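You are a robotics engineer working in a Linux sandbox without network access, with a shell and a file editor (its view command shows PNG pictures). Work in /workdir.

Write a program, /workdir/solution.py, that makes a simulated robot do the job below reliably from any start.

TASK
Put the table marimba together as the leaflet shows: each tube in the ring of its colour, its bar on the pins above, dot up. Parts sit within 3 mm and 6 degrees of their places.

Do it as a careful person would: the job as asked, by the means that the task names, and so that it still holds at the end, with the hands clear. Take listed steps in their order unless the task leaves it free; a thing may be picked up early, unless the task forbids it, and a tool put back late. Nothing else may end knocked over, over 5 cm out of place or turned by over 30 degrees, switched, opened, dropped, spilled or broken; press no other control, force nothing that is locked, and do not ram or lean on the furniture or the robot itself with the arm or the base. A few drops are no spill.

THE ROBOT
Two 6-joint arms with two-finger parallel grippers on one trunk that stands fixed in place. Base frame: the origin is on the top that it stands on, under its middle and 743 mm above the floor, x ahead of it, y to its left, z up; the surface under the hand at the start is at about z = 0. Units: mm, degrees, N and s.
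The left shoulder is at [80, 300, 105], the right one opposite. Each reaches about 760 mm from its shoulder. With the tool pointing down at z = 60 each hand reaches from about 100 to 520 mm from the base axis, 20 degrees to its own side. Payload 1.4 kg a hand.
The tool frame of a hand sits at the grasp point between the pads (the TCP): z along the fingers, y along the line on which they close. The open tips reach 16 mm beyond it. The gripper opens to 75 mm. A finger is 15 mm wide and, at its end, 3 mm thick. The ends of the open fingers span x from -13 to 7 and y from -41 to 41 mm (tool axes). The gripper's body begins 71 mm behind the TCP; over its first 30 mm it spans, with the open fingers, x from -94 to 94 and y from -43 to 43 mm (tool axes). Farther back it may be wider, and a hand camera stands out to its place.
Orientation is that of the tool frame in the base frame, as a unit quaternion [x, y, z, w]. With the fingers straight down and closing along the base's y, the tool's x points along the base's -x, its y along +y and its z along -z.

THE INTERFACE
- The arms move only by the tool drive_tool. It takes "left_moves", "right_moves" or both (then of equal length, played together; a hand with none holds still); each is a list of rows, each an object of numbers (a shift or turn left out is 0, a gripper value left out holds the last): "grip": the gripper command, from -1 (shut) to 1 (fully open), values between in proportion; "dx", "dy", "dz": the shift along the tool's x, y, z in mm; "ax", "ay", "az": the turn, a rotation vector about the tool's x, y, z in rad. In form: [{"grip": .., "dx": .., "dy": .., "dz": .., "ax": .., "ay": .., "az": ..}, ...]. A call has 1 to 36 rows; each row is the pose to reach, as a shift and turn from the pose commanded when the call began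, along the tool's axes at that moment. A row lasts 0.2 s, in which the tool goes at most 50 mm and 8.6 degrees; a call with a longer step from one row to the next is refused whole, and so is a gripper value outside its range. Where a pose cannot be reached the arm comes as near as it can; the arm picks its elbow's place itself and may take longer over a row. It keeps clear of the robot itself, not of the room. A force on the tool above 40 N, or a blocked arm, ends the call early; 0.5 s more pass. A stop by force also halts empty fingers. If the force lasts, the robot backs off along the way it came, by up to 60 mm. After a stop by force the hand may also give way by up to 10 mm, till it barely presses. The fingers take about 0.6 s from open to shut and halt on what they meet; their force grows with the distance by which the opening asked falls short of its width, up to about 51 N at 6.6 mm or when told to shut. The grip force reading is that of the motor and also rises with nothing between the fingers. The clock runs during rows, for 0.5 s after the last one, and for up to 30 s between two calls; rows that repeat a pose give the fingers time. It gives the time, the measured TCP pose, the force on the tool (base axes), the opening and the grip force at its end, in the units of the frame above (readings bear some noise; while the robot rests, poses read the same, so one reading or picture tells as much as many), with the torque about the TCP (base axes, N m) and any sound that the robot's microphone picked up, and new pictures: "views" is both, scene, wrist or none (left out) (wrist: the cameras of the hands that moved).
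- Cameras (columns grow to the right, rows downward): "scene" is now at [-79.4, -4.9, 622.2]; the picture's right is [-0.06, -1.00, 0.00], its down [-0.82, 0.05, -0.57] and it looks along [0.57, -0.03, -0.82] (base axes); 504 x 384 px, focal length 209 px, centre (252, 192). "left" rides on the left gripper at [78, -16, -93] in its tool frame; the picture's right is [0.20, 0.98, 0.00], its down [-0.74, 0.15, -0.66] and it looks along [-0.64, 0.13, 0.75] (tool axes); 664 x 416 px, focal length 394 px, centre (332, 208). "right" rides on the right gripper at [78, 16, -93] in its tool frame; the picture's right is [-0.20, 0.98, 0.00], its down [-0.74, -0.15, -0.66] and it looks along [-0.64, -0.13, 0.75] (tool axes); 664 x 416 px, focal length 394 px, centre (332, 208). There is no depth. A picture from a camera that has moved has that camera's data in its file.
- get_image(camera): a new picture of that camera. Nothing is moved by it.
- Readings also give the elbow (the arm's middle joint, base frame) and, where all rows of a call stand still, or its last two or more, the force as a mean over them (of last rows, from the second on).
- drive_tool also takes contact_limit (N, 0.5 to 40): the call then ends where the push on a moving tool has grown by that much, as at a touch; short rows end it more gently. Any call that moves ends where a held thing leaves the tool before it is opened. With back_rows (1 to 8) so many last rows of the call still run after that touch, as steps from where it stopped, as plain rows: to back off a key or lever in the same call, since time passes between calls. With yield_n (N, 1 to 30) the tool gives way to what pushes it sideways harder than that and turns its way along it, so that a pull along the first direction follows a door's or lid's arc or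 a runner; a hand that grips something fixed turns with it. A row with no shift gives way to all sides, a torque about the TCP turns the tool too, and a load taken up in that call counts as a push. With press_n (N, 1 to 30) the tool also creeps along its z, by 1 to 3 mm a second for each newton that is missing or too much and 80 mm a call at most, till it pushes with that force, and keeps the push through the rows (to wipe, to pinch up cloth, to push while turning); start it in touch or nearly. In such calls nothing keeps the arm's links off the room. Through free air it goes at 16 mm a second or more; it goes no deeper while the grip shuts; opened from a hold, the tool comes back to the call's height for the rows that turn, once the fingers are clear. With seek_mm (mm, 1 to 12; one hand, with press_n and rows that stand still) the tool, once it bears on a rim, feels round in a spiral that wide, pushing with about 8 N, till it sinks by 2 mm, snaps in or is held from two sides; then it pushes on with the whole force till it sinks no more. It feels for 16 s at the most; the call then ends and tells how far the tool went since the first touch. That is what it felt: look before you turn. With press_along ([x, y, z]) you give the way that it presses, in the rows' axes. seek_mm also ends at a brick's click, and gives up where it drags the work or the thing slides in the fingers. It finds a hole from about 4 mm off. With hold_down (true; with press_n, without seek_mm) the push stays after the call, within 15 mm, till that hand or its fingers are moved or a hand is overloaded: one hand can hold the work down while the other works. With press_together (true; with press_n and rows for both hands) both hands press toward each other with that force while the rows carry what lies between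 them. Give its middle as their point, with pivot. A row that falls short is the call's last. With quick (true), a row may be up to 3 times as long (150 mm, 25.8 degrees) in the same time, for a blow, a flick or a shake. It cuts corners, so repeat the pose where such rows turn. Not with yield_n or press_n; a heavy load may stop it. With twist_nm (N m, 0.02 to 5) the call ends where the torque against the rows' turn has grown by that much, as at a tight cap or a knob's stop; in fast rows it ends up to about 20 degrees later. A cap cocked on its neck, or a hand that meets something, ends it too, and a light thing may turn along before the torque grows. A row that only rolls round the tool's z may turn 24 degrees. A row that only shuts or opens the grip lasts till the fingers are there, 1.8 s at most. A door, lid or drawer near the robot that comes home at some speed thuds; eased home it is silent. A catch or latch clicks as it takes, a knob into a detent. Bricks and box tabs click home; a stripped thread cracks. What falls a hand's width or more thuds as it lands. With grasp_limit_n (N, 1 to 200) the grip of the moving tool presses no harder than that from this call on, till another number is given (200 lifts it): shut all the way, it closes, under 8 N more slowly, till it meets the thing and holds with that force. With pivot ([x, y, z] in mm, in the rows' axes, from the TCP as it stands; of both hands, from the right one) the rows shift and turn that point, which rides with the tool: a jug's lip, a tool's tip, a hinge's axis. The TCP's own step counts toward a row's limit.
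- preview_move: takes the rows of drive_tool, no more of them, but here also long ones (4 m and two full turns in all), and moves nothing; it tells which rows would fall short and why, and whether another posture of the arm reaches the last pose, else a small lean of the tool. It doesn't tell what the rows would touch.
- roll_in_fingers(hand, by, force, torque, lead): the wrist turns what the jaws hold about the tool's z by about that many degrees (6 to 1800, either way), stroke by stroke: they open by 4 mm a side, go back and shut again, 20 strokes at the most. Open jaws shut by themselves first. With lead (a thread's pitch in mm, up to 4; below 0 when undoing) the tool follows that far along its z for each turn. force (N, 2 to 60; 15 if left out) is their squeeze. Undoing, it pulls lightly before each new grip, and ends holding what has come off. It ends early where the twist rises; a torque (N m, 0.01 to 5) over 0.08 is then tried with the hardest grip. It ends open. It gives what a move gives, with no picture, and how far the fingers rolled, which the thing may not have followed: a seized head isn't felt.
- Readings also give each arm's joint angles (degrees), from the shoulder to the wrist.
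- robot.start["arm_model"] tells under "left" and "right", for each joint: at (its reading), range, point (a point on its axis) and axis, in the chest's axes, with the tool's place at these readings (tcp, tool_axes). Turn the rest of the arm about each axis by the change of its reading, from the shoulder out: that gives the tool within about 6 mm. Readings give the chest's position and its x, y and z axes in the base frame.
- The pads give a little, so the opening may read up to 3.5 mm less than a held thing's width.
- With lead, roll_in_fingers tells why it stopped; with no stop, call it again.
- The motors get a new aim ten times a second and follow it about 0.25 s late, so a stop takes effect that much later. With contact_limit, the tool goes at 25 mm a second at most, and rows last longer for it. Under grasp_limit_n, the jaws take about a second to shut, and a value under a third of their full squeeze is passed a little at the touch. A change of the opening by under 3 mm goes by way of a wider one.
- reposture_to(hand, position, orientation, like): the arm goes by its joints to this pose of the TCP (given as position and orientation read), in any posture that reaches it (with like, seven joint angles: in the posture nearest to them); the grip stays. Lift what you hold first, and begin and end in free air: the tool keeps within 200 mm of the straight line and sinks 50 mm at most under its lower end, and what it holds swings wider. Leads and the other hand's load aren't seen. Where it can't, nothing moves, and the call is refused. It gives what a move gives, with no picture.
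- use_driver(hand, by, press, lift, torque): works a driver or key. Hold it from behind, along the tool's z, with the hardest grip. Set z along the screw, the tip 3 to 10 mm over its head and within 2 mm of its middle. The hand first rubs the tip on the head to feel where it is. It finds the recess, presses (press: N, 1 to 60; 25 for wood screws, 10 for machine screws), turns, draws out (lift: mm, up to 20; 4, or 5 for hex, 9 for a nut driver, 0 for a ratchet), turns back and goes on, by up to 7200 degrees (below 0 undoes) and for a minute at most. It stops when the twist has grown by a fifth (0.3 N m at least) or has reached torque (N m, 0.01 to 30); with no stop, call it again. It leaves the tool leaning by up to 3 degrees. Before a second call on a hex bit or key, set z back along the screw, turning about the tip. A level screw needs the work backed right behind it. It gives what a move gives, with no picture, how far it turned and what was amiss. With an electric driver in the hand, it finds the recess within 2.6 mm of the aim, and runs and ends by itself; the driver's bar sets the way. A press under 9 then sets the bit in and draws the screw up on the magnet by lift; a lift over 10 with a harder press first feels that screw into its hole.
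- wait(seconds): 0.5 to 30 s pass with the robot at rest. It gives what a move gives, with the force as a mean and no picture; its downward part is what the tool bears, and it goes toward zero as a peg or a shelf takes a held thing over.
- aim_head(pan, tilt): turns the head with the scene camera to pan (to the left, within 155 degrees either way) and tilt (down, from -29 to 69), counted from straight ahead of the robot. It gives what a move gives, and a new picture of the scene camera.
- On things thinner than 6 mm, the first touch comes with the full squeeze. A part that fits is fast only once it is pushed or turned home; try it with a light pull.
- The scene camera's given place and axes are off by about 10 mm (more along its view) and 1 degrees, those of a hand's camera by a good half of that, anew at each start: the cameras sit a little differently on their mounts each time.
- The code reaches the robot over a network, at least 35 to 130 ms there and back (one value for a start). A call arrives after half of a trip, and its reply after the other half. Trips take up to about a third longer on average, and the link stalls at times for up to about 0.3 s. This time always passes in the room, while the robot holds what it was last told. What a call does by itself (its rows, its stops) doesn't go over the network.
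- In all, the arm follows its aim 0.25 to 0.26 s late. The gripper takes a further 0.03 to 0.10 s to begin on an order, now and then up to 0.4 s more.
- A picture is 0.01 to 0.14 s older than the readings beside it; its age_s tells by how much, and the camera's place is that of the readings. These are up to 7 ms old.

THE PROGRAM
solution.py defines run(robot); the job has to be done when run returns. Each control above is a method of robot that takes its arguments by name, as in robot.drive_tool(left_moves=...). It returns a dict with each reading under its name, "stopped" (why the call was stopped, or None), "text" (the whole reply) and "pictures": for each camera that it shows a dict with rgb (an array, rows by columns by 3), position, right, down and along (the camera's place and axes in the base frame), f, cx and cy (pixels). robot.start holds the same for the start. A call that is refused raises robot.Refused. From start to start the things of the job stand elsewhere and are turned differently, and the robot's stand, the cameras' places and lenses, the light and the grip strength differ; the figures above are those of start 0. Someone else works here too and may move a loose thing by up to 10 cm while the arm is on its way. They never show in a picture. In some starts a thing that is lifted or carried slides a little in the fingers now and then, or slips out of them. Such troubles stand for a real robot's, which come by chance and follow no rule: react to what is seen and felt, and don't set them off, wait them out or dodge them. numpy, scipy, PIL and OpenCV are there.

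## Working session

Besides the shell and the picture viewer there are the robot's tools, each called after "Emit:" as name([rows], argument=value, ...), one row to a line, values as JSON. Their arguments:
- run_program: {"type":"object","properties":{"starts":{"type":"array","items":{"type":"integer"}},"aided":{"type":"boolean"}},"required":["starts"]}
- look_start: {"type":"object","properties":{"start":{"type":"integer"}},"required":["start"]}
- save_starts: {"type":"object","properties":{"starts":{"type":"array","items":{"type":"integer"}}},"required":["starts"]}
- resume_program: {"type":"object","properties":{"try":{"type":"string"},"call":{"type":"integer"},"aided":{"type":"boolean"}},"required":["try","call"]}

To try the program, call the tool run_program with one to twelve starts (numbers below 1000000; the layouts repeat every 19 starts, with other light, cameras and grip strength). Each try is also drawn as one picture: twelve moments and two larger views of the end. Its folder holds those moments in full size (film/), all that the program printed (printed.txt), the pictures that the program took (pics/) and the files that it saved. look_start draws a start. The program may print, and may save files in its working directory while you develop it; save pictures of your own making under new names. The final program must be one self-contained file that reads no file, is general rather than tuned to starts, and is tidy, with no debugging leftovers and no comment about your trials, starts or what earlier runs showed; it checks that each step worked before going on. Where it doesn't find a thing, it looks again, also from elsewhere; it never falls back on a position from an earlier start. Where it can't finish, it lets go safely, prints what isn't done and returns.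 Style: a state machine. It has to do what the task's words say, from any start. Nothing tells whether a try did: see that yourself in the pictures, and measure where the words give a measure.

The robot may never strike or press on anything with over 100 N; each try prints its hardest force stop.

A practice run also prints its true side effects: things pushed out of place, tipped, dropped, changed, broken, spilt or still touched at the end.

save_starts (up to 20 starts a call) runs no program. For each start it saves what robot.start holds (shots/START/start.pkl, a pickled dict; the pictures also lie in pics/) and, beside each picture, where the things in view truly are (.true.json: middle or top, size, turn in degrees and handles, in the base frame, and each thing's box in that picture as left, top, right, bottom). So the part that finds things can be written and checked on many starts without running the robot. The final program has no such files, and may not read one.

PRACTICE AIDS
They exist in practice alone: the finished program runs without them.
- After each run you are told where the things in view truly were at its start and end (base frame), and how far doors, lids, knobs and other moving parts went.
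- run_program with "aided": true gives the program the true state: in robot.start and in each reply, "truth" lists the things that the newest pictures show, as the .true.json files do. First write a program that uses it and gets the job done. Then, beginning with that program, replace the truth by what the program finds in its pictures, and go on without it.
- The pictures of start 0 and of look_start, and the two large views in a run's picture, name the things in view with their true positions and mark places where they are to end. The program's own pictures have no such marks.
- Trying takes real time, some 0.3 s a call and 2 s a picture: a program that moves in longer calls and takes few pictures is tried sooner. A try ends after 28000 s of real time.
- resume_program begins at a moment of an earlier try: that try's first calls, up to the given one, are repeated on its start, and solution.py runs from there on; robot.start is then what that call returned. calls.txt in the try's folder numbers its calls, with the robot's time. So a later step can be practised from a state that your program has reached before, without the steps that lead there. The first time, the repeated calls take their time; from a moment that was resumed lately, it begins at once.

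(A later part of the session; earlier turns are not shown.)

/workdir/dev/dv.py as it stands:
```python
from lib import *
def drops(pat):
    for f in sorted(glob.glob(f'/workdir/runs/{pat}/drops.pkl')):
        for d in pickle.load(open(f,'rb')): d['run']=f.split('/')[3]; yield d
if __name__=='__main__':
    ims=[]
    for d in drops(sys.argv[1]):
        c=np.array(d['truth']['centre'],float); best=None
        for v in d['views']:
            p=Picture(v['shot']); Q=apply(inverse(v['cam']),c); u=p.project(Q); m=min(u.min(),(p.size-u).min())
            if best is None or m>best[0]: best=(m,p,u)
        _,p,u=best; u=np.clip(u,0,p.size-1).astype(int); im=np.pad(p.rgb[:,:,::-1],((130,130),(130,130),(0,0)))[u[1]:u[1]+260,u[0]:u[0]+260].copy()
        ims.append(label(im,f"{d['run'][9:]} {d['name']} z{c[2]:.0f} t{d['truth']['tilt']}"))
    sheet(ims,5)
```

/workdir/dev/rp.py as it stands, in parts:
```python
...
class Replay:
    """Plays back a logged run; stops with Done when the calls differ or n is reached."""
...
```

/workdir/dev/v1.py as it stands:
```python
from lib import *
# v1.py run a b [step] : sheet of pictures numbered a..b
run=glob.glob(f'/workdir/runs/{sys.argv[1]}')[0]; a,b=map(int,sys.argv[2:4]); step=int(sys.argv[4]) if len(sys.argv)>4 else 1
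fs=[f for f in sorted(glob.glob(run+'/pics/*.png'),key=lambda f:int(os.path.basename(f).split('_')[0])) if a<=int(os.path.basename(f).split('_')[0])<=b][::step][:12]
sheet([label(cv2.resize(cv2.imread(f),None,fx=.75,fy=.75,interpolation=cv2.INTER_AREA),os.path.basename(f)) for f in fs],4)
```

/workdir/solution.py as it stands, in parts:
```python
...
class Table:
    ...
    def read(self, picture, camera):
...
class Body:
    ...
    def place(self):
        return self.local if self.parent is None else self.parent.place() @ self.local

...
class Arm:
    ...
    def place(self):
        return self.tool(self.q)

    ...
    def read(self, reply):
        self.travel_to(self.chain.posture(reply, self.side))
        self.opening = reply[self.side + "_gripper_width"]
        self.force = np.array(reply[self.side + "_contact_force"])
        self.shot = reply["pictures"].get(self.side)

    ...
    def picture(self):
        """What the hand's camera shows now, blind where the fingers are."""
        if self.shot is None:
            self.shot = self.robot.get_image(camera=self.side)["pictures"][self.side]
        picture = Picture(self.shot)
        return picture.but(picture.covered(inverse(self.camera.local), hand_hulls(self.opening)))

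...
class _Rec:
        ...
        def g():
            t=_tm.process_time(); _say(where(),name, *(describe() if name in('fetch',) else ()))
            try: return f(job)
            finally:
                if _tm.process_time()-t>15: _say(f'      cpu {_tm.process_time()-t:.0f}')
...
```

View /workdir/view/b.png

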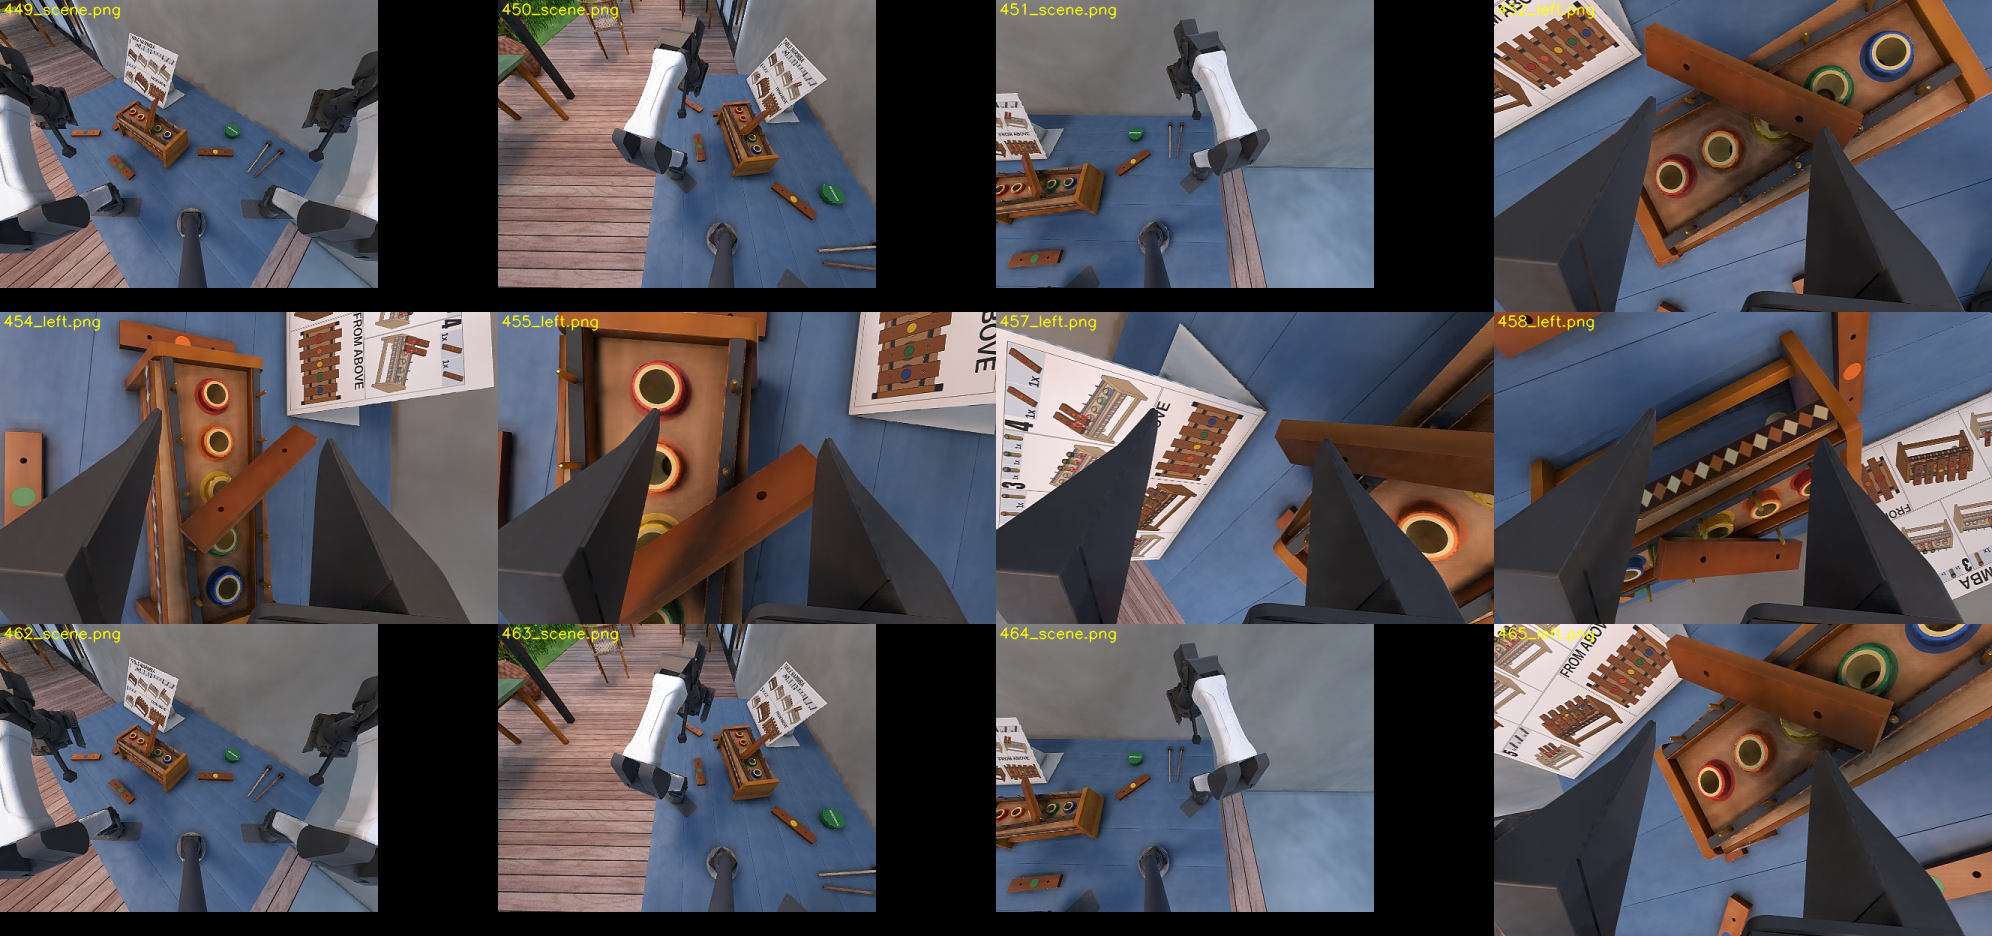

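View /workdir/view/a.png

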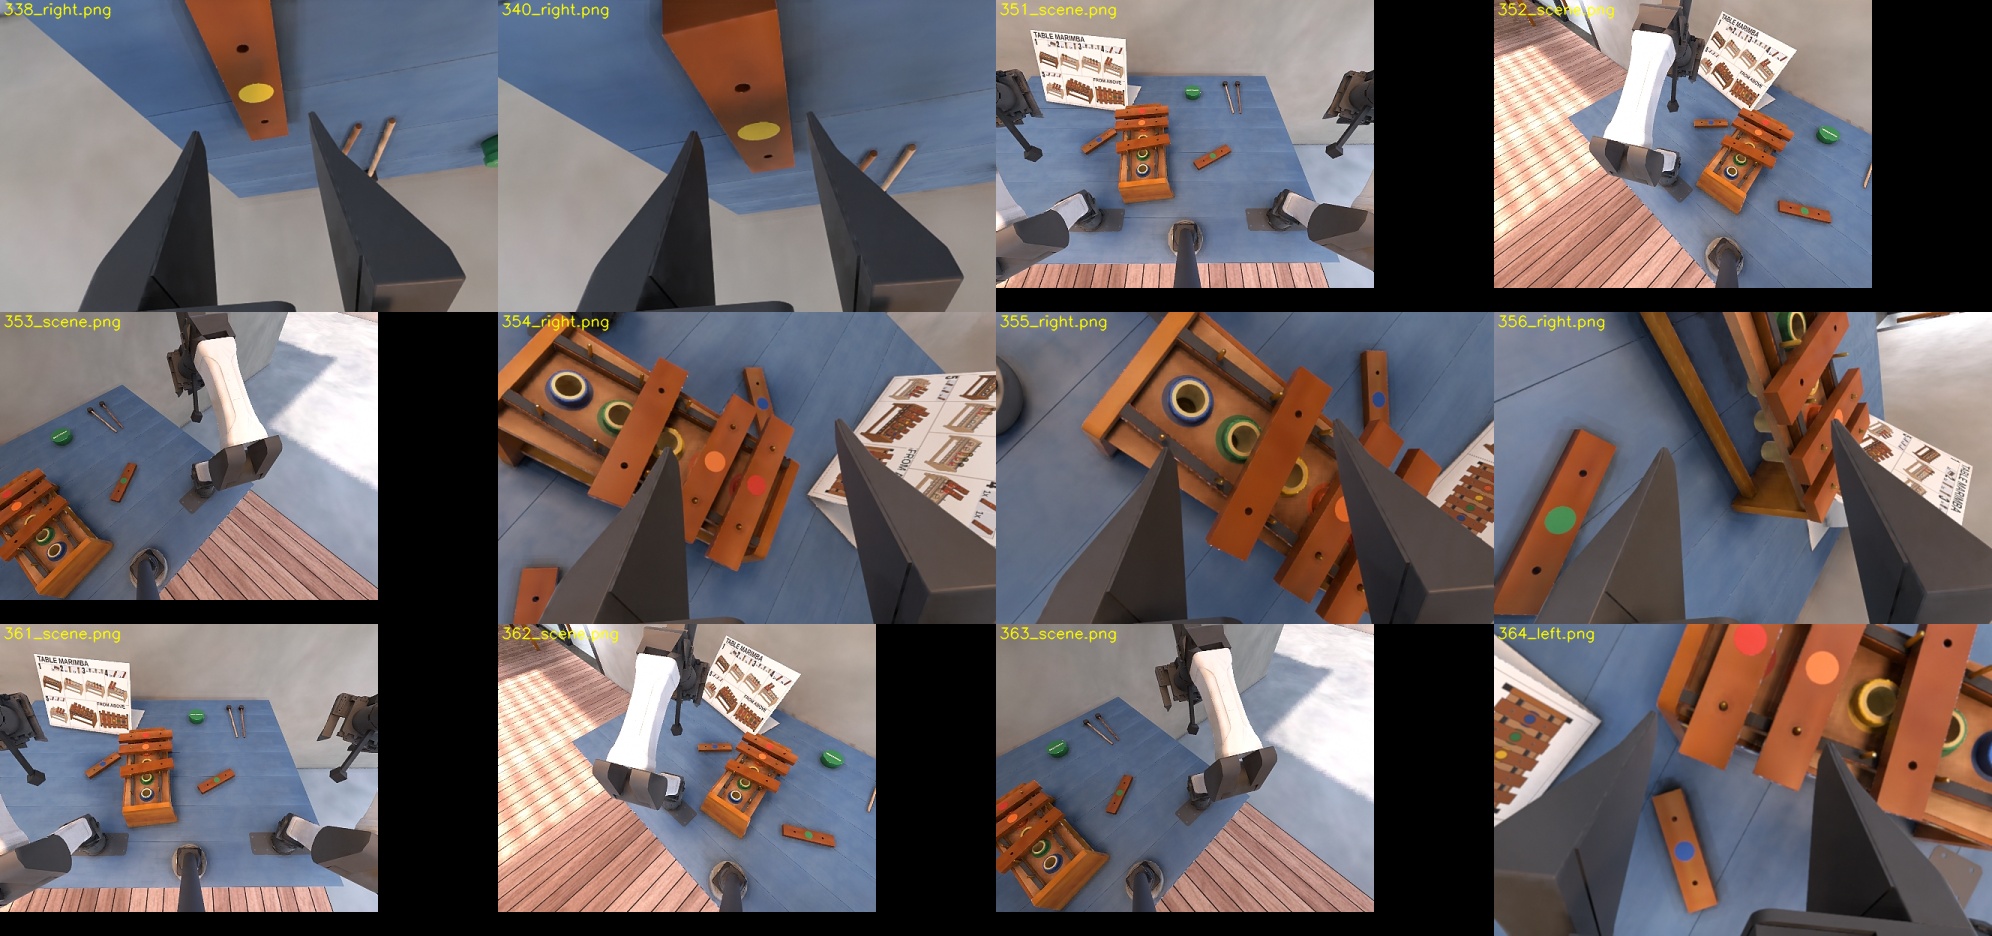

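```bash
cd /workdir; cat src/55_plan.py; sed -n 1,118p src/30_models.py; grep -n "\[10[0-9] \|\[11[0-9] " runs/039_start33/trace.txt | cut -c1-150
```

```text
# ---------------------------------------------------------------- planning

STAND_OFF, HOVER, DRAG_STEP = 70.0, 5.0, 20.0
GUARD_HEIGHT, GUARD_RADIUS, GUARD_GAP = 45.0, 50.0, 10.0
HANDLE = (END_IN + END_OUT) / 2
FOOTPRINT = np.array([(x, y, 12) for x in np.linspace(-END_OUT, END_OUT, 12) for y in np.linspace(-END_HALF, END_HALF, 7)])
LANDMARKS = np.array([(seat_x(i), side * rail_y(seat_x(i)), RAIL_Z) for i in range(5) for side in (-1, 0, 1)])
MAST = [cylinder(0, 0, 0, 70, 58)] + moved(pose(30 * X) @ turned(Y, -19), [cylinder(0, 0, 0, 620, 27)])
HEAD = [cylinder(-165, 0, 570, 720, 110)]


def arm_foot(arm, plate=14.0, radius=45.0):
    x, y, _ = arm.chain.foot
    return [cylinder(x, y, 0, 150, radius), box((x - 38, y - 102, 0), (x + 38, y + 102, plate))]


def arm_solids(arm, q=None):
    """Coarse solids around a whole arm, as it stands or in another posture."""
    centres, radii = arm_balls(arm, arm.q if q is None else q, 75.0)
    large = np.r_[np.flatnonzero(radii > 21), 0, len(FINGER_BALLS), len(FINGER_BALLS) - 1, 2 * len(FINGER_BALLS) - 1]
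    sizes = np.maximum(radii[large] + 10, 35)
    return arm_foot(arm) + [cylinder(x, y, z - r, z + r, r) for (x, y, z), r in zip(centres[large], sizes)]


def hand_balls(arm, opening, load=None):
    finger = FINGER_BALLS + [0, opening / 2, 0, 0]
    held = [] if load is None else [np.c_[apply(load.local, load.balls[:, :3]), load.balls[:, 3]]]
    return np.vstack([finger, finger * [1, -1, 1, 1], HAND_BALLS * [1, arm.chain.sign, 1, 1], *held])


def arm_balls(arm, q, opening, load=None):
    """Centres and radii of the balls that cover the arm and what it holds; those of the hand come first."""
    links = [arm.parent.local @ T for T in arm.chain.links(arm.true_angles(q))]
    groups = [(links[6], hand_balls(arm, opening, load))] + [(links[j], LINK_BALLS[j]) for j in (3, 2, 1)]
    return (np.concatenate([apply(T, balls[:, :3]) for T, balls in groups], axis=-2),
            np.concatenate([balls[:, 3] for _, balls in groups]))


def room_for(arm, q, obstacles, opening, load=None):
    """For each posture, the gaps to the nearest obstacle and to the table.

    The robot keeps its hands, where it reads them to be, well off its feet; that counts as an obstacle too.
    """
    centres, radii = arm_balls(arm, q, opening, load)
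    gaps = (clearance(centres, obstacles, 90.0) - radii).min(axis=-1)
    as_read = apply(arm.chain.tool(q), hand_balls(arm, opening, load)[:, :3])
    guard = arm_foot(arm, GUARD_HEIGHT, GUARD_RADIUS)
    feet = clearance(as_read, guard + moved(pose(-2 * arm.chain.foot[1] * Y), guard), 120.0) - radii[:-9] - GUARD_GAP
    hand, sizes = centres[..., :-6, :], radii[:-6]
    upper_arm = np.linalg.norm(hand[..., None, :] - centres[..., None, -3:-1, :], axis=-1) - sizes[:, None] - 48
    gaps = np.minimum(gaps, np.minimum(feet.min(axis=-1), upper_arm.min(axis=(-1, -2))))
    return gaps, (hand[..., 2] - sizes).min(axis=-1)


def tilt_of(tool):
    return angle_between(tool[..., :3, 2], -Z)


def stretch_costs(arm, tools, obstacles, opening, least_gap=4.0, most_askew=0.25):
    """How awkward each sequence of tool poses (along the first axis) is; infinite where it can't be done."""
    costs = np.full(tools.shape[1:-2], np.inf)
    index = np.flatnonzero((tilt_of(tools[0]) < 69) & (np.abs(tools[0, ..., 2, 1]) < most_askew))
    tools = tools.reshape(len(tools), -1, 4, 4)[:, index]
    q = arm.solve(tools)
    margin = arm.chain.margin(q).min(axis=0)
    index, tools, q, margin = index[margin > 2], tools[:, margin > 2], q[:, margin > 2], margin[margin > 2]
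    awkward = (tilt_of(tools[0]) / 27) ** 2 + 4 * np.clip(1 - margin / 10, 0, 1) ** 2
    if obstacles is not None and len(index):
        gap, height = (v.min(axis=0) for v in room_for(arm, q, obstacles, opening))
        crowding = 4 * np.clip(1 - gap / 25, 0, 1) ** 2 + ((q[0, :, 4] - 90) / 50) ** 2
        awkward += np.where((gap > least_gap) & (height > 0), crowding, np.inf)
    costs.flat[index] = awkward
    return costs


def travel_cost(a, b):
    return np.linalg.norm((a - b) * (1, 1, 1, 0.6, 0.4, 0.3), axis=-1)


def sway(arm, q):
    """Degrees by which the load would lean in each posture."""
    return angle_between((arm.tool(q) @ arm.load.local)[..., :3, 2], Z) if arm.load else np.zeros(q.shape[:-1])


def raised(arm, tool, key, rise):
    """The posture with the tool higher, tipped outward about a point (tool axes) if need be; NaN if there is none."""
    point = apply(tool, key) + rise * Z
    axis = unit(np.cross(point - arm.chain.foot, Z))
    q = arm.solve(pose(point) @ turned(axis, np.arange(0, 40, 2.0)) @ pose(rise * Z - point) @ tool)
    possible = arm.chain.margin(q) > 1.5
    return q[possible.argmax()] if possible.any() else np.full(6, np.nan)


def sharpness(cameras, picture, points):
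    """From 0 to 1, how well a hand's camera at each pose shows each point."""
    Q = apply(inverse(cameras), points)
    rays = cameras[..., None, :3, 3] - points
    distance = np.linalg.norm(rays, axis=-1)
    return (picture.open_at(picture.project(Q), 25) * (Q[..., 2] > 60) * np.clip((720 - distance) / 480, 0, 1)
            * np.clip((rays[..., 2] / distance - 0.42) / 0.3, 0, 1))


def trail(start, end, heading, steps):
    """The frame's poses while one end board is led along a straight line and the other trails."""
    poses = [start]
    for _ in range(steps):
        handle = apply(poses[-1], end * HANDLE * X) + DRAG_STEP * turn(Z, heading)[:, 0]
        axis = end * unit(handle - apply(poses[-1], -end * HANDLE * X))
        poses.append(flat_pose(*(handle - end * HANDLE * axis), np.degrees(np.arctan2(axis[1], axis[0]))))
    return np.array(poses)


# ---------------------------------------------------------------- what the things look like

def lab_of(*rgb):
    return to_lab([[rgb]])[0, 0].astype(float)


PAINT = (lab_of(215, 55, 50), lab_of(240, 120, 55), lab_of(230, 195, 60), lab_of(55, 145, 95), lab_of(50, 90, 180))
TABLE, SHELF, OAK = lab_of(85, 115, 160), lab_of(195, 140, 100), lab_of(185, 110, 45)
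ROSEWOOD, FELT, BAMBOO = lab_of(150, 80, 50), lab_of(70, 68, 72), lab_of(165, 145, 95)
CREAM, BORE, HOLE = lab_of(225, 195, 135), lab_of(85, 60, 25), lab_of(40, 20, 15)
BRASS_STEP, FELT_STEP = np.array([0.0, -0.45, 1.0]), np.array([-1.6, -0.5, -0.4])


def seat_x(i):
    return PITCH * (i - 2)


def rail_y(x):
    return NODE * np.interp(x, (-10 * PITCH, 10 * PITCH), (BAR_LENGTHS[2] + 110, BAR_LENGTHS[2] - 110))


def frame_solids():
    """The shelf, and on each side a stretcher, an end board and a rail."""
    solids = [box((-END_IN, -SHELF_HALF, SHELF_Z - 18), (END_IN, SHELF_HALF, SHELF_Z))]
    for side in (1, -1):
        solids.append(Solid(pose((0, side * 57, 20.5)), np.array([END_IN, 9, 9])))
        middle = side * (END_IN + END_OUT) / 2
        solids.append(Solid(pose((middle, 0, END_Z / 2)), np.array([(END_OUT - END_IN) / 2, END_HALF, END_Z / 2])))
        slant = np.degrees(np.arctan2(side * (rail_y(PITCH) - rail_y(0)), PITCH))
        solids.append(Solid(flat_pose(0, side * rail_y(0), (SHELF_Z + RAIL_Z) / 2, slant),
                            np.array([END_IN + 2, RAIL_HALF, (RAIL_Z - SHELF_Z) / 2])))
    return solids


FRAME_SOLIDS = frame_solids()
PINS = [cylinder(seat_x(i), side * rail_y(seat_x(i)), RAIL_Z, PIN_Z, PIN_RADIUS) for i in range(5) for side in (1, -1)]


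def frame_edges(eye):
    parts = []
    for i in range(5):
        centre = (seat_x(i), 0, SHELF_Z)
        parts.append(circle(centre, RING_OUT, PAINT[i] - SHELF))
        parts.append(circle(centre, RING_IN, SHELF - PAINT[i], 24))
        for side in (1, -1):
            parts.append(flanks(eye, seat_x(i), side * rail_y(seat_x(i)), RAIL_Z + 2, PIN_Z - 4,
                                PIN_RADIUS, BRASS_STEP, 2.5))
    for side in (1, -1):
        for face in (1, -1):
            ends = [(x, side * rail_y(x) + face * RAIL_HALF, RAIL_Z) for x in (-END_IN, END_IN)]
            parts.append(line(*ends, face * Y, FELT_STEP, 7))
        if side * eye[1] < SHELF_HALF:
            parts.append(line((-140, side * SHELF_HALF, SHELF_Z), (140, side * SHELF_HALF, SHELF_Z),
                              side * Y, SHELF - TABLE, 10))
        if side * eye[0] < END_OUT:
            parts.append(line((side * END_OUT, -72, END_Z), (side * END_OUT, 72, END_Z), side * X, OAK - TABLE, 7))
    model = joined(parts)
    return chosen(model, ~hidden(eye, model.points, FRAME_SOLIDS))


def tube_edges(eye, i):
    length = TUBE_LENGTHS[i]
    parts = [circle(0 * Z, TUBE_RADIUS, CREAM - PAINT[i]), circle(0 * Z, BORE_RADIUS, BORE - CREAM)]
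    parts = parts if unit(eye)[2] > 0.15 else []
    body = flanks(eye, 0, 0, 6 - length, -COLLAR_HEIGHT - 2, TUBE_RADIUS, ANY, 4)
    ray = eye - body.points
    past = body.points + ray * ((-COLLAR_HEIGHT - body.points[:, 2:]) / ray[:, 2:])
    parts.append(chosen(body, np.hypot(past[:, 0], past[:, 1]) > COLLAR_RADIUS + 1))
    parts.append(flanks(eye, 0, 0, 2.5 - COLLAR_HEIGHT, -2.5, COLLAR_RADIUS, ANY, 2))
    rims = [(-0.4, COLLAR_RADIUS - 0.5, -np.sign(eye[2])), (0.4 - COLLAR_HEIGHT, COLLAR_RADIUS - 0.5, 1)]
    if unit(eye)[2] < 0.4:
        rims.append((-length, FOOT_RADIUS, np.sign(eye[2] + length)))
    for z, radius, facing in rims:
        rim = circle(z * Z, radius, ANY)
        parts.append(chosen(rim, facing * (rim.outward * unit(eye - rim.points)).sum(axis=1) > 0.15))
    return joined(parts)


def collar_swatch(eye):
    """Points on the paint of a tube's collar."""
    top, side = circle(0 * Z, COLLAR_RADIUS - 1.3, ANY), circle(-COLLAR_HEIGHT / 2 * Z, COLLAR_RADIUS, ANY, 72)
    return np.vstack([top.points, side.points[side.outward @ unit(eye) > 0.2]])


DOT_SWATCH = circle(0 * Z, DOT_RADIUS / 2, ANY).points


def bar_edges(eye, i):
    """The outline, and the dot and the holes where they face the eye."""
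    half, middle = np.array([BAR_LENGTHS[i], 2 * BAR_HALF, BAR_THICK]) / 2, -BAR_THICK / 2 * Z
    faces = np.r_[np.eye(3), -np.eye(3)]
    shown, parts = faces @ (eye - middle) > np.abs(faces) @ half, []
    for front, back in itertools.product(faces[shown], faces[~shown]):
        if front @ back == 0:
            centre, reach = middle + (front + back) * half - 1.1 * back[2] * Z, np.cross(front, back) * (half - 3)
            parts.append(line(centre - reach, centre + reach, front + back, ANY, 4))
    rise = unit(eye - middle)[2]
    if abs(rise) > 0.2:
        holes = [(side * NODE * BAR_LENGTHS[i], 0, -BAR_THICK * (rise < 0)) for side in (1, -1)]
        parts += [circle(hole, HOLE_RADIUS, HOLE - ROSEWOOD, 12) for hole in holes]
    if rise > 0.2 or not parts:
        parts.append(circle(0 * Z, DOT_RADIUS, PAINT[i] - ROSEWOOD))
    return joined(parts)


# A finger's corners: x, distance outward from its pad, z.
FINGER = np.array([[6.8, 3.0, 15.4], [7.0, 7.6, -11.2], [7.0, 27.5, -58.8], [7.0, 27.5, -72.0],
                   [-4.1, 0.1, 15.8], [-16.6, 0.1, 2.0], [-50.9, 2.4, -35.7], [-98.0, 4.0, -52.0],
                   [7.2, -0.3, 15.7], [7.0, 0.0, -11.2], [7.0, 0.0, -72.0], [-29.0, 1.0, -11.2]])
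FINGER_GREY = lab_of(62, 60, 64)


def finger(side, opening):
    return (FINGER + opening / 2 * Y) * [1, side, 1]


98:     [101 367s] track frame None  err [0.2 1.6 0.1] yaw 0.1
99:     [101 367s] track orange tube True q 1.00 s 90 err [1.4 3.4 0. ]
100:     [102 369s] track orange tube True q 1.00 s 121 err [1.4 3.2 0.1]
101:     [104 371s] track orange tube True q 1.00 s 148 err [1.4 2.7 0. ]
102:[109 380s] seat
103:     [110 385s] track orange tube False  err [ 12.3  13.9 -26.4]
104:     [110 385s] track orange tube False  err [  6.2   7.7 -25.8]
105:     [110 385s] track orange tube False  err [ 18.1  19.8 -23.9]
106:     [110 385s] track orange tube False  err [  0.5   2.1 -22.4]
107:     [110 385s] track orange tube False  err [ 23.   24.9 -18.7]
108:     [110 385s] track orange tube False  err [ -4.   -2.3 -16.4]
109:     [110 385s] track orange tube False  err [ 26.3  28.3 -11.5]
110:!! [110 385s] SLID orange tube 0.0 mm 0.0 deg False
111:!! [110 385s] seat: the orange tube has shifted in the fingers
112:[110 385s] recover
113:[111 391s] set_down
114:     [112 391s] track orange tube False  err [ 12.4  14.  -26.5]
115:     [112 391s] track orange tube False  err [  6.2   7.9 -26. ]
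116:     [112 391s] track orange tube False  err [ 18.2  20.  -24.1]
117:     [112 391s] track orange tube False  err [  0.6   2.2 -22.5]
118:     [112 391s] track orange tube False  err [ 23.1  25.  -18.9]
119:     [112 391s] track orange tube False  err [ -3.9  -2.2 -16.5]
120:     [112 391s] track orange tube False  err [ 26.4  28.5 -11.7]
121:!! [112 391s] SLID orange tube 0.0 mm 0.0 deg False
122:     [113 401s] track orange tube False  err [ 15.5  -3.3 -28.5]
123:     [113 401s] track orange tube False  err [  7.3  -0.4 -27.3]
124:     [113 401s] track orange tube False  err [ 23.5  -6.1 -26.7]
125:     [113 401s] track orange tube False  err [  0.1   2.2 -23.3]
126:     [113 401s] track orange tube False  err [ 30.4  -8.6 -22.1]
127:     [113 401s] track orange tube False  err [ -5.4   4.2 -16.8]
128:     [113 401s] track orange tube False  err [ 35.5 -10.4 -15.2]
129:!! [113 401s] SLID orange tube 0.0 mm 0.0 deg False
130:     [118 411s] track orange tube False  err [109.  56.  30.]
131:!! [118 411s] set_down: the orange tube is not where it was
132:[118 411s] recover
133:[118 411s] survey
```

```bash
cd /workdir/dev; cat d4.py d7.py; python v1.py 039_start33 112 135 1
```

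```text
from dv import *
def scene(d,v):
    """A workplace holding what was known in that view."""
    w=Workplace(type('R',(),dict(start=start(13)))); cam=Body(w.belief,None,v['cam'],spread(0.7,0.15))
    for th in w.things:
        T=v['known'].get(th.name)
        if T is not None and not (th is not w.frame and np.allclose(T[:3,:3],np.eye(3),atol=1e-9)): th.local=T; th.found=True
    p=Picture(v['shot']); p.blind=v['blind']; part=next(t for t in w.parts if t.name==d['name']); part.found=False; part.last_seen=pose(d['origin'])
    w.fences=[Solid(*s) for s in d['fences']]
    return w,View(cam,p),part
def middle(part,T): return apply(T,(0,0,-(TUBE_LENGTHS[part.index] if isinstance(part,Tube) else 15)/2))
def shown(d,v):
    p=Picture(v['shot']); p.blind=v['blind']; c=np.array(d['truth']['centre'],float); Q=apply(inverse(v['cam']),c+circle(0*Z,22,ANY,8).points)
    return p.open_at(p.project(Q)).mean()*(Q[0,2]>0)
if __name__=='__main__':
  for n,d in enumerate(drops('02[38]*')):
    if 'bar' not in d['name']: continue
    out=[]
    for v in d['views']:
        w,view,part=scene(d,v); res=[]; t=time.time()
        for z in (15,30,160):
            for i,G in spot_bars(view.picture,v['cam'],z):
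                if i!=part.index: continue
                T=inverse(v['cam'])@G; C=carried(T,spread((4,4,12),(18,12,5)))
                f=view.picture.find(part.edges,T,C); P=v['cam']@f.pose
                res.append((f.quality,f.support,np.linalg.norm(middle(part,P)-d['truth']['centre']),angle_between(P[:3,2],Z)))
        b=max(res,key=lambda r:r[0]**3*r[1],default=None)
        out.append(f'vis{shown(d,v):.1f} '+('-' if b is None else 'q%.2f s%.0f e%.0f t%.0f'%b))
    print(n,d['name'],'z',d['truth']['centre'][2],'t',d['truth']['tilt'],'|',' | '.join(out))
from d4 import *
res={}
for n,d in enumerate(drops('02[38]*')):
    out=[]; t=time.time()
    for k,v in enumerate(d['views']):
        w,view,part=scene(d,v); st={}; learn=w.belief.learn
        def l2(c,th,f): st[th]=f; learn(c,th,f)
        w.belief.learn=l2; w.find_parts(view)
        if part.found:
            P=part.place(); f=st[part]; e=np.linalg.norm(middle(part,P)-d['truth']['centre']); out.append('q%.2f s%3.0f e%3.0f t%3.0f'%(f.quality,f.support,e,angle_between(P[:3,2],Z)))
            if e<15 and f.support>res.get(n,(0,))[0]: res[n]=(f.support,P,k)
        else: out.append(f'  v{shown(d,v):.1f}'.ljust(20))
    print(f"{n:2d} {d['name']:11s} z{d['truth']['centre'][2]:4.0f} t{d['truth']['tilt']:3d}",'|',' | '.join(out),f'{(time.time()-t)/3:.1f}s')
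pickle.dump(res,open('/tmp/found.pkl','wb'))
```

View /workdir/view/a.png

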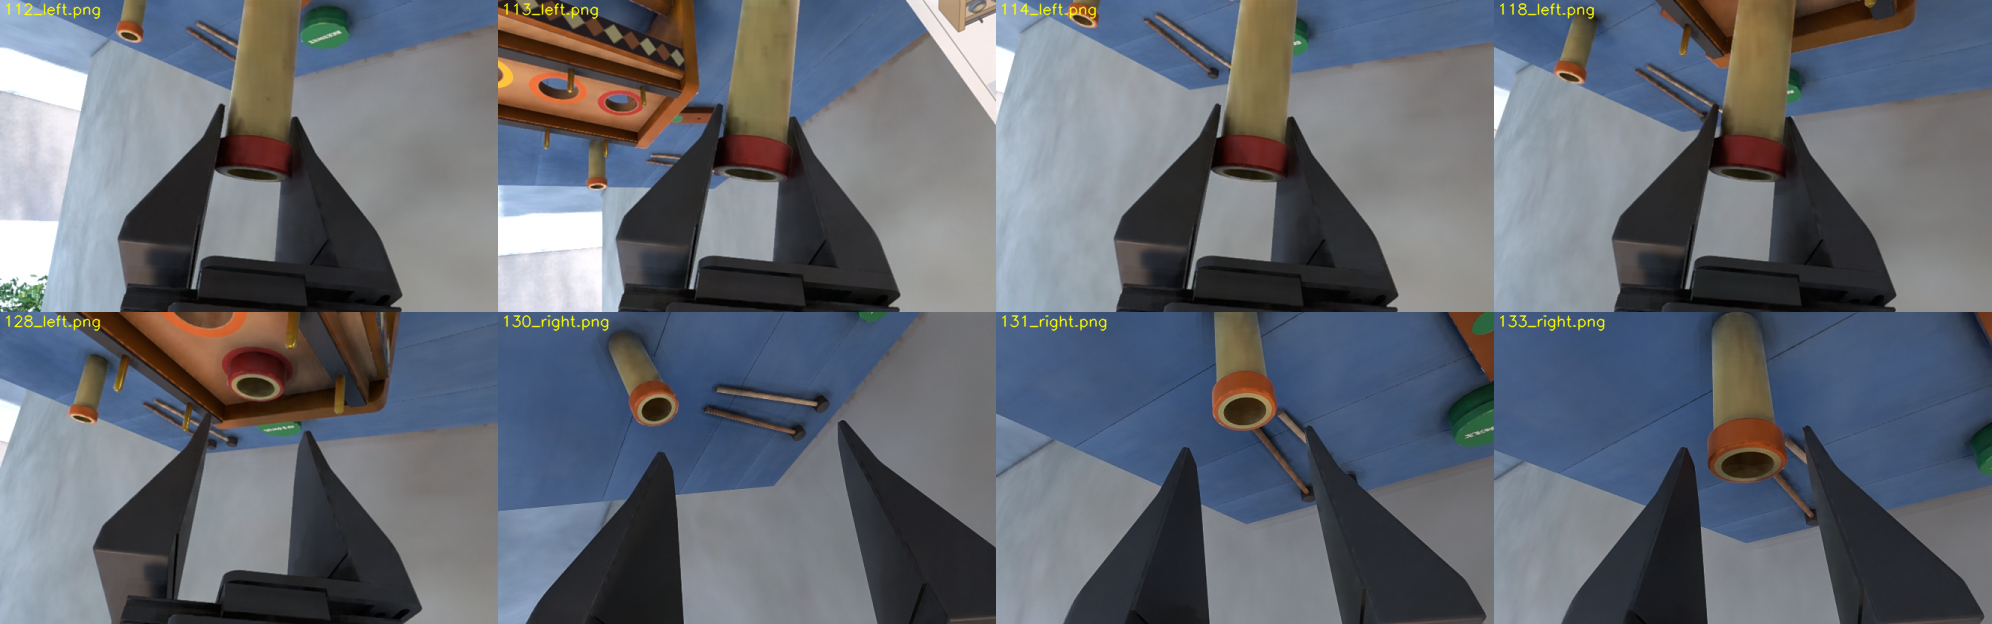

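```bash
cd /workdir/dev; python v1.py 039_start33 133 156 1; cat dv.py; python - <<'E'
from rp import *
R=Replay('039_start33')
for n in range(102,113):
    name,kw,r=R.log[n]; print(n+1,name,r['right_gripper_width'],r['right_position'],r['right_contact_force'],[t['centre'] for t in r.get('truth',[]) if 'orange-c' in t['name']])
E
```

```text
from lib import *
def drops(pat):
    for f in sorted(glob.glob(f'/workdir/runs/{pat}/drops.pkl')):
        for d in pickle.load(open(f,'rb')): d['run']=f.split('/')[3]; yield d
if __name__=='__main__':
    ims=[]
    for d in drops(sys.argv[1]):
        c=np.array(d['truth']['centre'],float); best=None
        for v in d['views']:
            p=Picture(v['shot']); Q=apply(inverse(v['cam']),c); u=p.project(Q); m=min(u.min(),(p.size-u).min())
            if best is None or m>best[0]: best=(m,p,u)
        _,p,u=best; u=np.clip(u,0,p.size-1).astype(int); im=np.pad(p.rgb[:,:,::-1],((130,130),(130,130),(0,0)))[u[1]:u[1]+260,u[0]:u[0]+260].copy()
        ims.append(label(im,f"{d['run'][9:]} {d['name']} z{c[2]:.0f} t{d['truth']['tilt']}"))
    sheet(ims,5)
103 drive_tool 49.9 [402.2, -398.6, 102.0] [0.6, 0.2, 0.7] [[413.0, -404.0, 47.0]]Traceback (most recent call last):
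  File "<stdin>", line 4, in <module>
KeyError: 'right_gripper_width'
```

View /workdir/view/a.png

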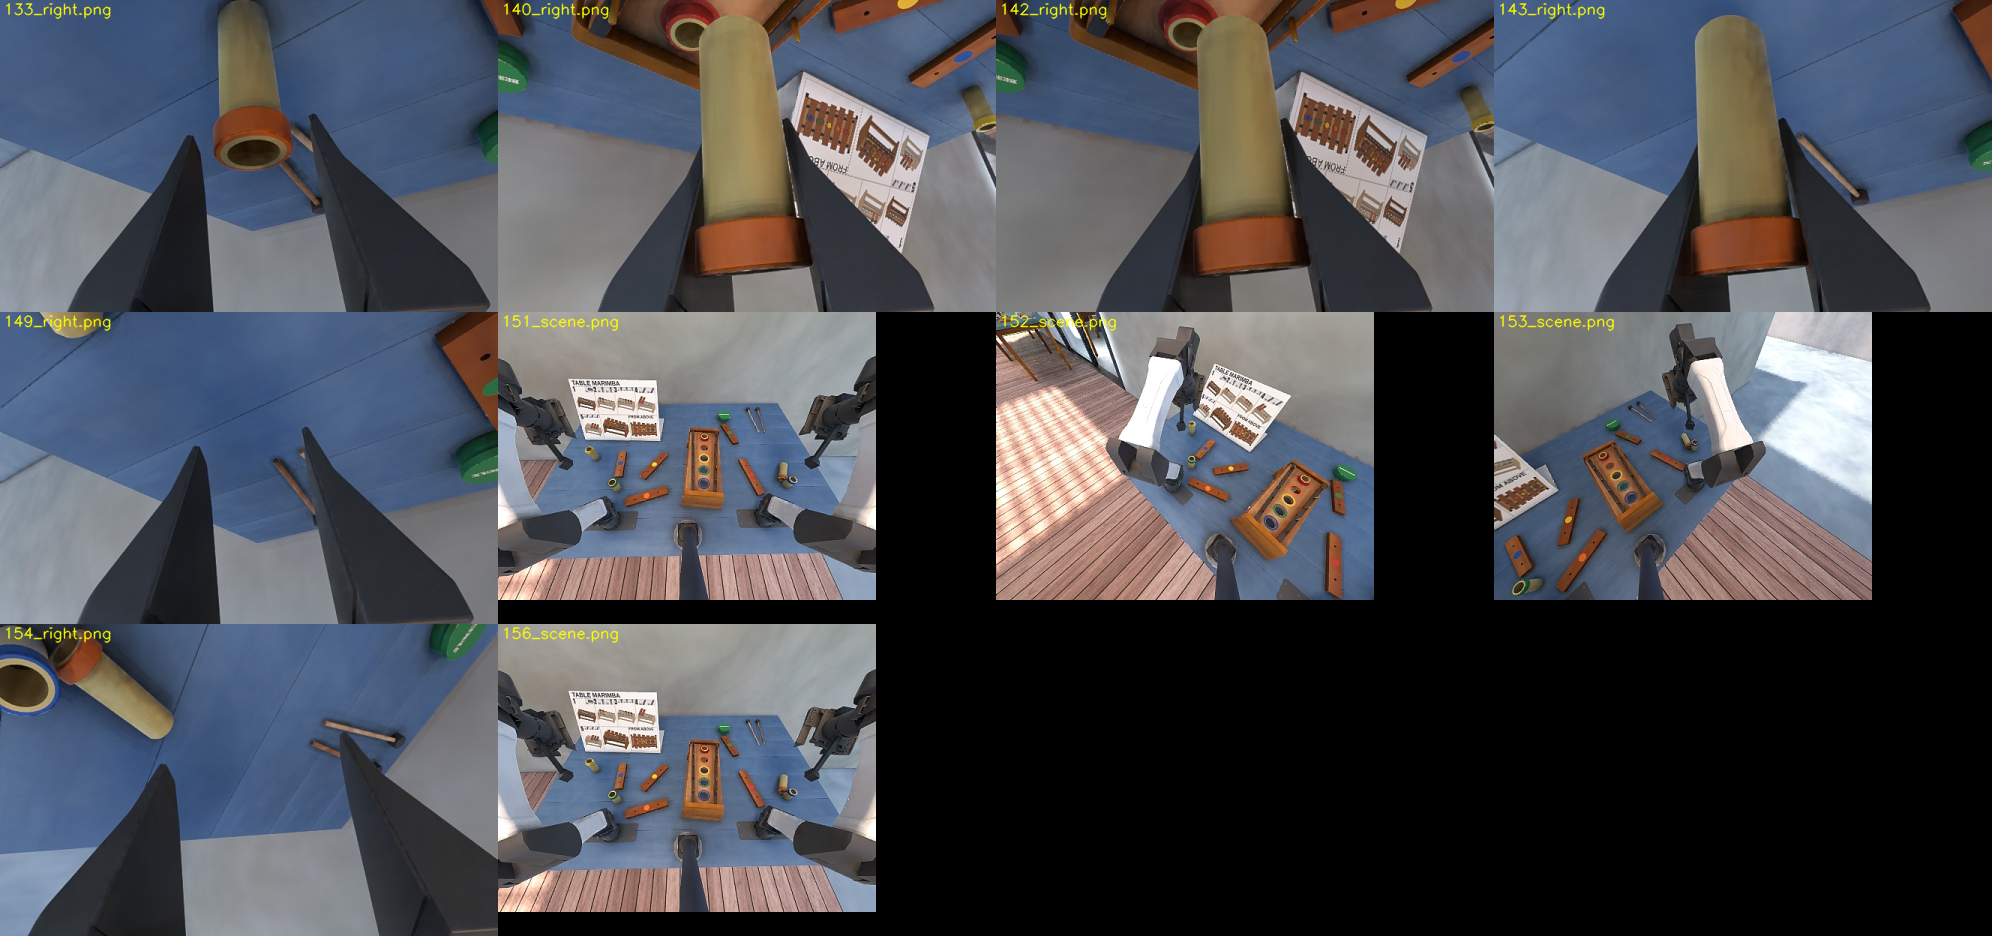

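```bash
cd /workdir/dev; python - <<'E'
from rp import *
R=Replay('039_start33')
for n in range(100,113):
    name,kw,r=R.log[n]
    if 'right_position' in r: print(n+1,name,len(kw.get('right_moves',[])),kw.get('grasp_limit_n'),r['right_gripper_width'],r['right_gripper_force'],r['right_position'],np.round(Rotation.from_quat(r['right_orientation']).as_matrix()[:,2],2),r['right_contact_force'],[t['centre'] for t in r.get('truth',[]) if 'orange-c' in t['name']])
E
sed -n 92,102p ../runs/039_start33/trace.txt; grep -h "SLID" ../runs/0{2,3}*/trace.txt | awk '{print $5,$6,$7,$9,$11}' | sort -k3 -n | awk '$3>5 || $4>10 || $5=="False"' | tr '\n' ';'
```

```text
101 drive_tool 10 None 74.9 0.1 [389.4, -334.2, 216.6] [ 0.52  0.04 -0.86] [-0.5, -0.2, -1.0] [[413.0, -404.0, 47.0]]
102 drive_tool 9 None 49.9 0.0 [391.5, -391.0, 143.8] [ 0.31 -0.11 -0.95] [-1.1, -0.1, -0.8] [[413.0, -404.0, 47.0]]
103 drive_tool 5 None 49.9 0.2 [402.2, -398.6, 102.0] [ 0.3  -0.12 -0.95] [0.6, 0.2, 0.7] [[413.0, -404.0, 47.0]]
105 drive_tool 5 None 49.9 0.1 [410.0, -401.3, 76.9] [ 0.3  -0.12 -0.95] [-0.1, 0.7, 0.3] [[413.0, -404.0, 47.0]]
106 drive_tool 4 None 49.9 0.2 [409.6, -401.0, 76.1] [ 0.3  -0.11 -0.95] [-0.8, 0.4, 0.0] [[413.0, -404.0, 47.0]]
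107 drive_tool 4 None 49.9 0.0 [409.7, -402.0, 76.5] [ 0.3  -0.11 -0.95] [-1.0, 0.3, -0.5] [[413.0, -404.0, 47.0]]
108 drive_tool 5 200 33.4 57.9 [409.7, -402.4, 76.6] [ 0.3  -0.11 -0.95] [-0.7, 0.5, -0.4] [[413.0, -404.0, 47.0]]
109 drive_tool 5 None 33.4 58.3 [408.9, -402.7, 103.2] [ 0.29 -0.11 -0.95] [-0.2, 0.5, -0.9] [[412.0, -404.0, 73.0]]
110 drive_tool 19 None 29.9 58.0 [318.8, -85.2, 262.5] [ 0.28  0.28 -0.92] [-1.1, -0.5, -1.3] [[309.0, -90.0, 259.0]]
111 drive_tool 5 200 29.9 57.8 [318.8, -85.1, 262.5] [ 0.28  0.28 -0.92] [-0.3, 0.6, -0.5] [[309.0, -90.0, 259.0]]
113 drive_tool 18 None 29.9 58.1 [363.8, -400.5, 110.2] [ 0.3  -0.11 -0.95] [-0.1, -0.6, -0.2] [[352.0, -398.0, 108.0]]
[99 358s] verify
     [99 358s] track frame True q 0.74 s 161 err [0.3 1.6 0.1] yaw 0.1
     [99 358s] track red tube True q 0.98 s 66 err [1.3 2.3 0.9]
!! [99 358s] The red tube is in place.
[99 358s] choose
[99 358s] fetch orange tube right cost 5.6 pitch 20 seat
     [101 367s] track frame None  err [0.2 1.6 0.1] yaw 0.1
     [101 367s] track orange tube True q 1.00 s 90 err [1.4 3.4 0. ]
     [102 369s] track orange tube True q 1.00 s 121 err [1.4 3.2 0.1]
     [104 371s] track orange tube True q 1.00 s 148 err [1.4 2.7 0. ]
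[109 380s] seat
green tube 0.0 0.0 False;orange bar 0.0 0.0 False;orange bar 0.0 0.0 False;orange bar 0.0 0.0 False;orange bar 0.0 0.0 False;orange tube 0.0 0.0 False;orange tube 0.0 0.0 False;orange tube 0.0 0.0 False;red bar 0.0 0.0 False;red bar 0.0 0.0 False;red bar 0.0 0.0 False;red bar 0.0 0.0 False;red bar 0.0 0.0 False;red bar 0.0 0.0 False;red bar 0.0 0.0 False;red bar 0.0 0.0 False;red bar 0.0 0.0 False;yellow bar 0.0 0.0 False;yellow bar 0.0 0.0 False;red bar 4.4 10.4 True;red tube 5.0 41.4 True;blue bar 5.2 1.7 True;blue tube 5.2 0.3 True;blue bar 5.6 1.7 True;yellow bar 5.8 4.1 True;red bar 6.5 3.4 True;red bar 6.6 3.1 True;red bar 6.6 3.2 True;orange bar 7.0 0.4 True;green tube 7.1 0.8 True;red tube 9.5 1.3 True;orange bar 11.7 8.7 True;
```

```bash
cd /workdir/dev; cat > dump.py <<'E'
"""dump.py RUN: replays a run and saves the views in which a fallen part was sought, as drops.pkl"""
from rp import *
run=sys.argv[1]; R=Replay(run); g={'__name__':'sol'}; exec(open(R.dir+'/solution.py').read(),g)
g['_print']=lambda *a:None; g['_pk']=type('P',(),dict(dump=staticmethod(lambda *a:None))); os.chdir('/tmp')
fp=g['Workplace'].find_parts; D={}; W=g['Workplace']
class P(g['Picture']):
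    def __init__(s,shot): super().__init__(shot); s.shot=shot
g['Picture']=P
def f2(w,view):
    for p in w.parts:
        if not p.found and p.last_seen is not None:
            key=(p.name,tuple(p.last_seen[:3,3].round()))
            d=D.setdefault(key,dict(name=p.name,origin=p.last_seen[:3,3],views=[],fences=[tuple(s) for s in w.fences],truth=None))
            t=[t for t in R.last.get('truth',[]) if t['name']==g['_tname'](p)]
            if t and len(d['views'])<8:
                d['truth']={'tilt':0,**t[0]}; d['views'].append(dict(shot=view.picture.shot,blind=view.picture.blind,cam=view.camera.place(),known={t.name:t.place() for t in w.things if t.found}))
    return fp(w,view)
W.find_parts=f2
try: g['run'](R)
except Done as e: print('replay:',e,R.n)
out=[d for d in D.values() if d['views']]; pickle.dump(out,open(R.dir+'/drops.pkl','wb')); print(run,[(d['name'],len(d['views']),d['truth']['centre']) for d in out])
E
(time python dump.py 039_start55 > /tmp/d55.txt 2>&1 &) ; time python dump.py 039_start29; sleep 45; cat /tmp/d55.txt; grep -n "HOLE_RADIUS\|NODE" ../src/10_geometry.py
```

```text
039_start29 [('green tube', 1, [131.0, 235.0, 32.0]), ('green tube', 1, [205.0, -13.0, 16.0]), ('blue tube', 1, [309.0, -37.0, 31.0]), ('orange bar', 1, [360.0, 490.0, 8.0]), ('yellow bar', 8, [258.0, 133.0, 149.0])]
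26:NODE = 0.276
31:BAR_HALF, BAR_THICK, DOT_RADIUS, HOLE_RADIUS = 18.0, 15.0, 12.0, 2.8
real	4m28.194s
user	4m17.524s
sys	0m5.208s
```

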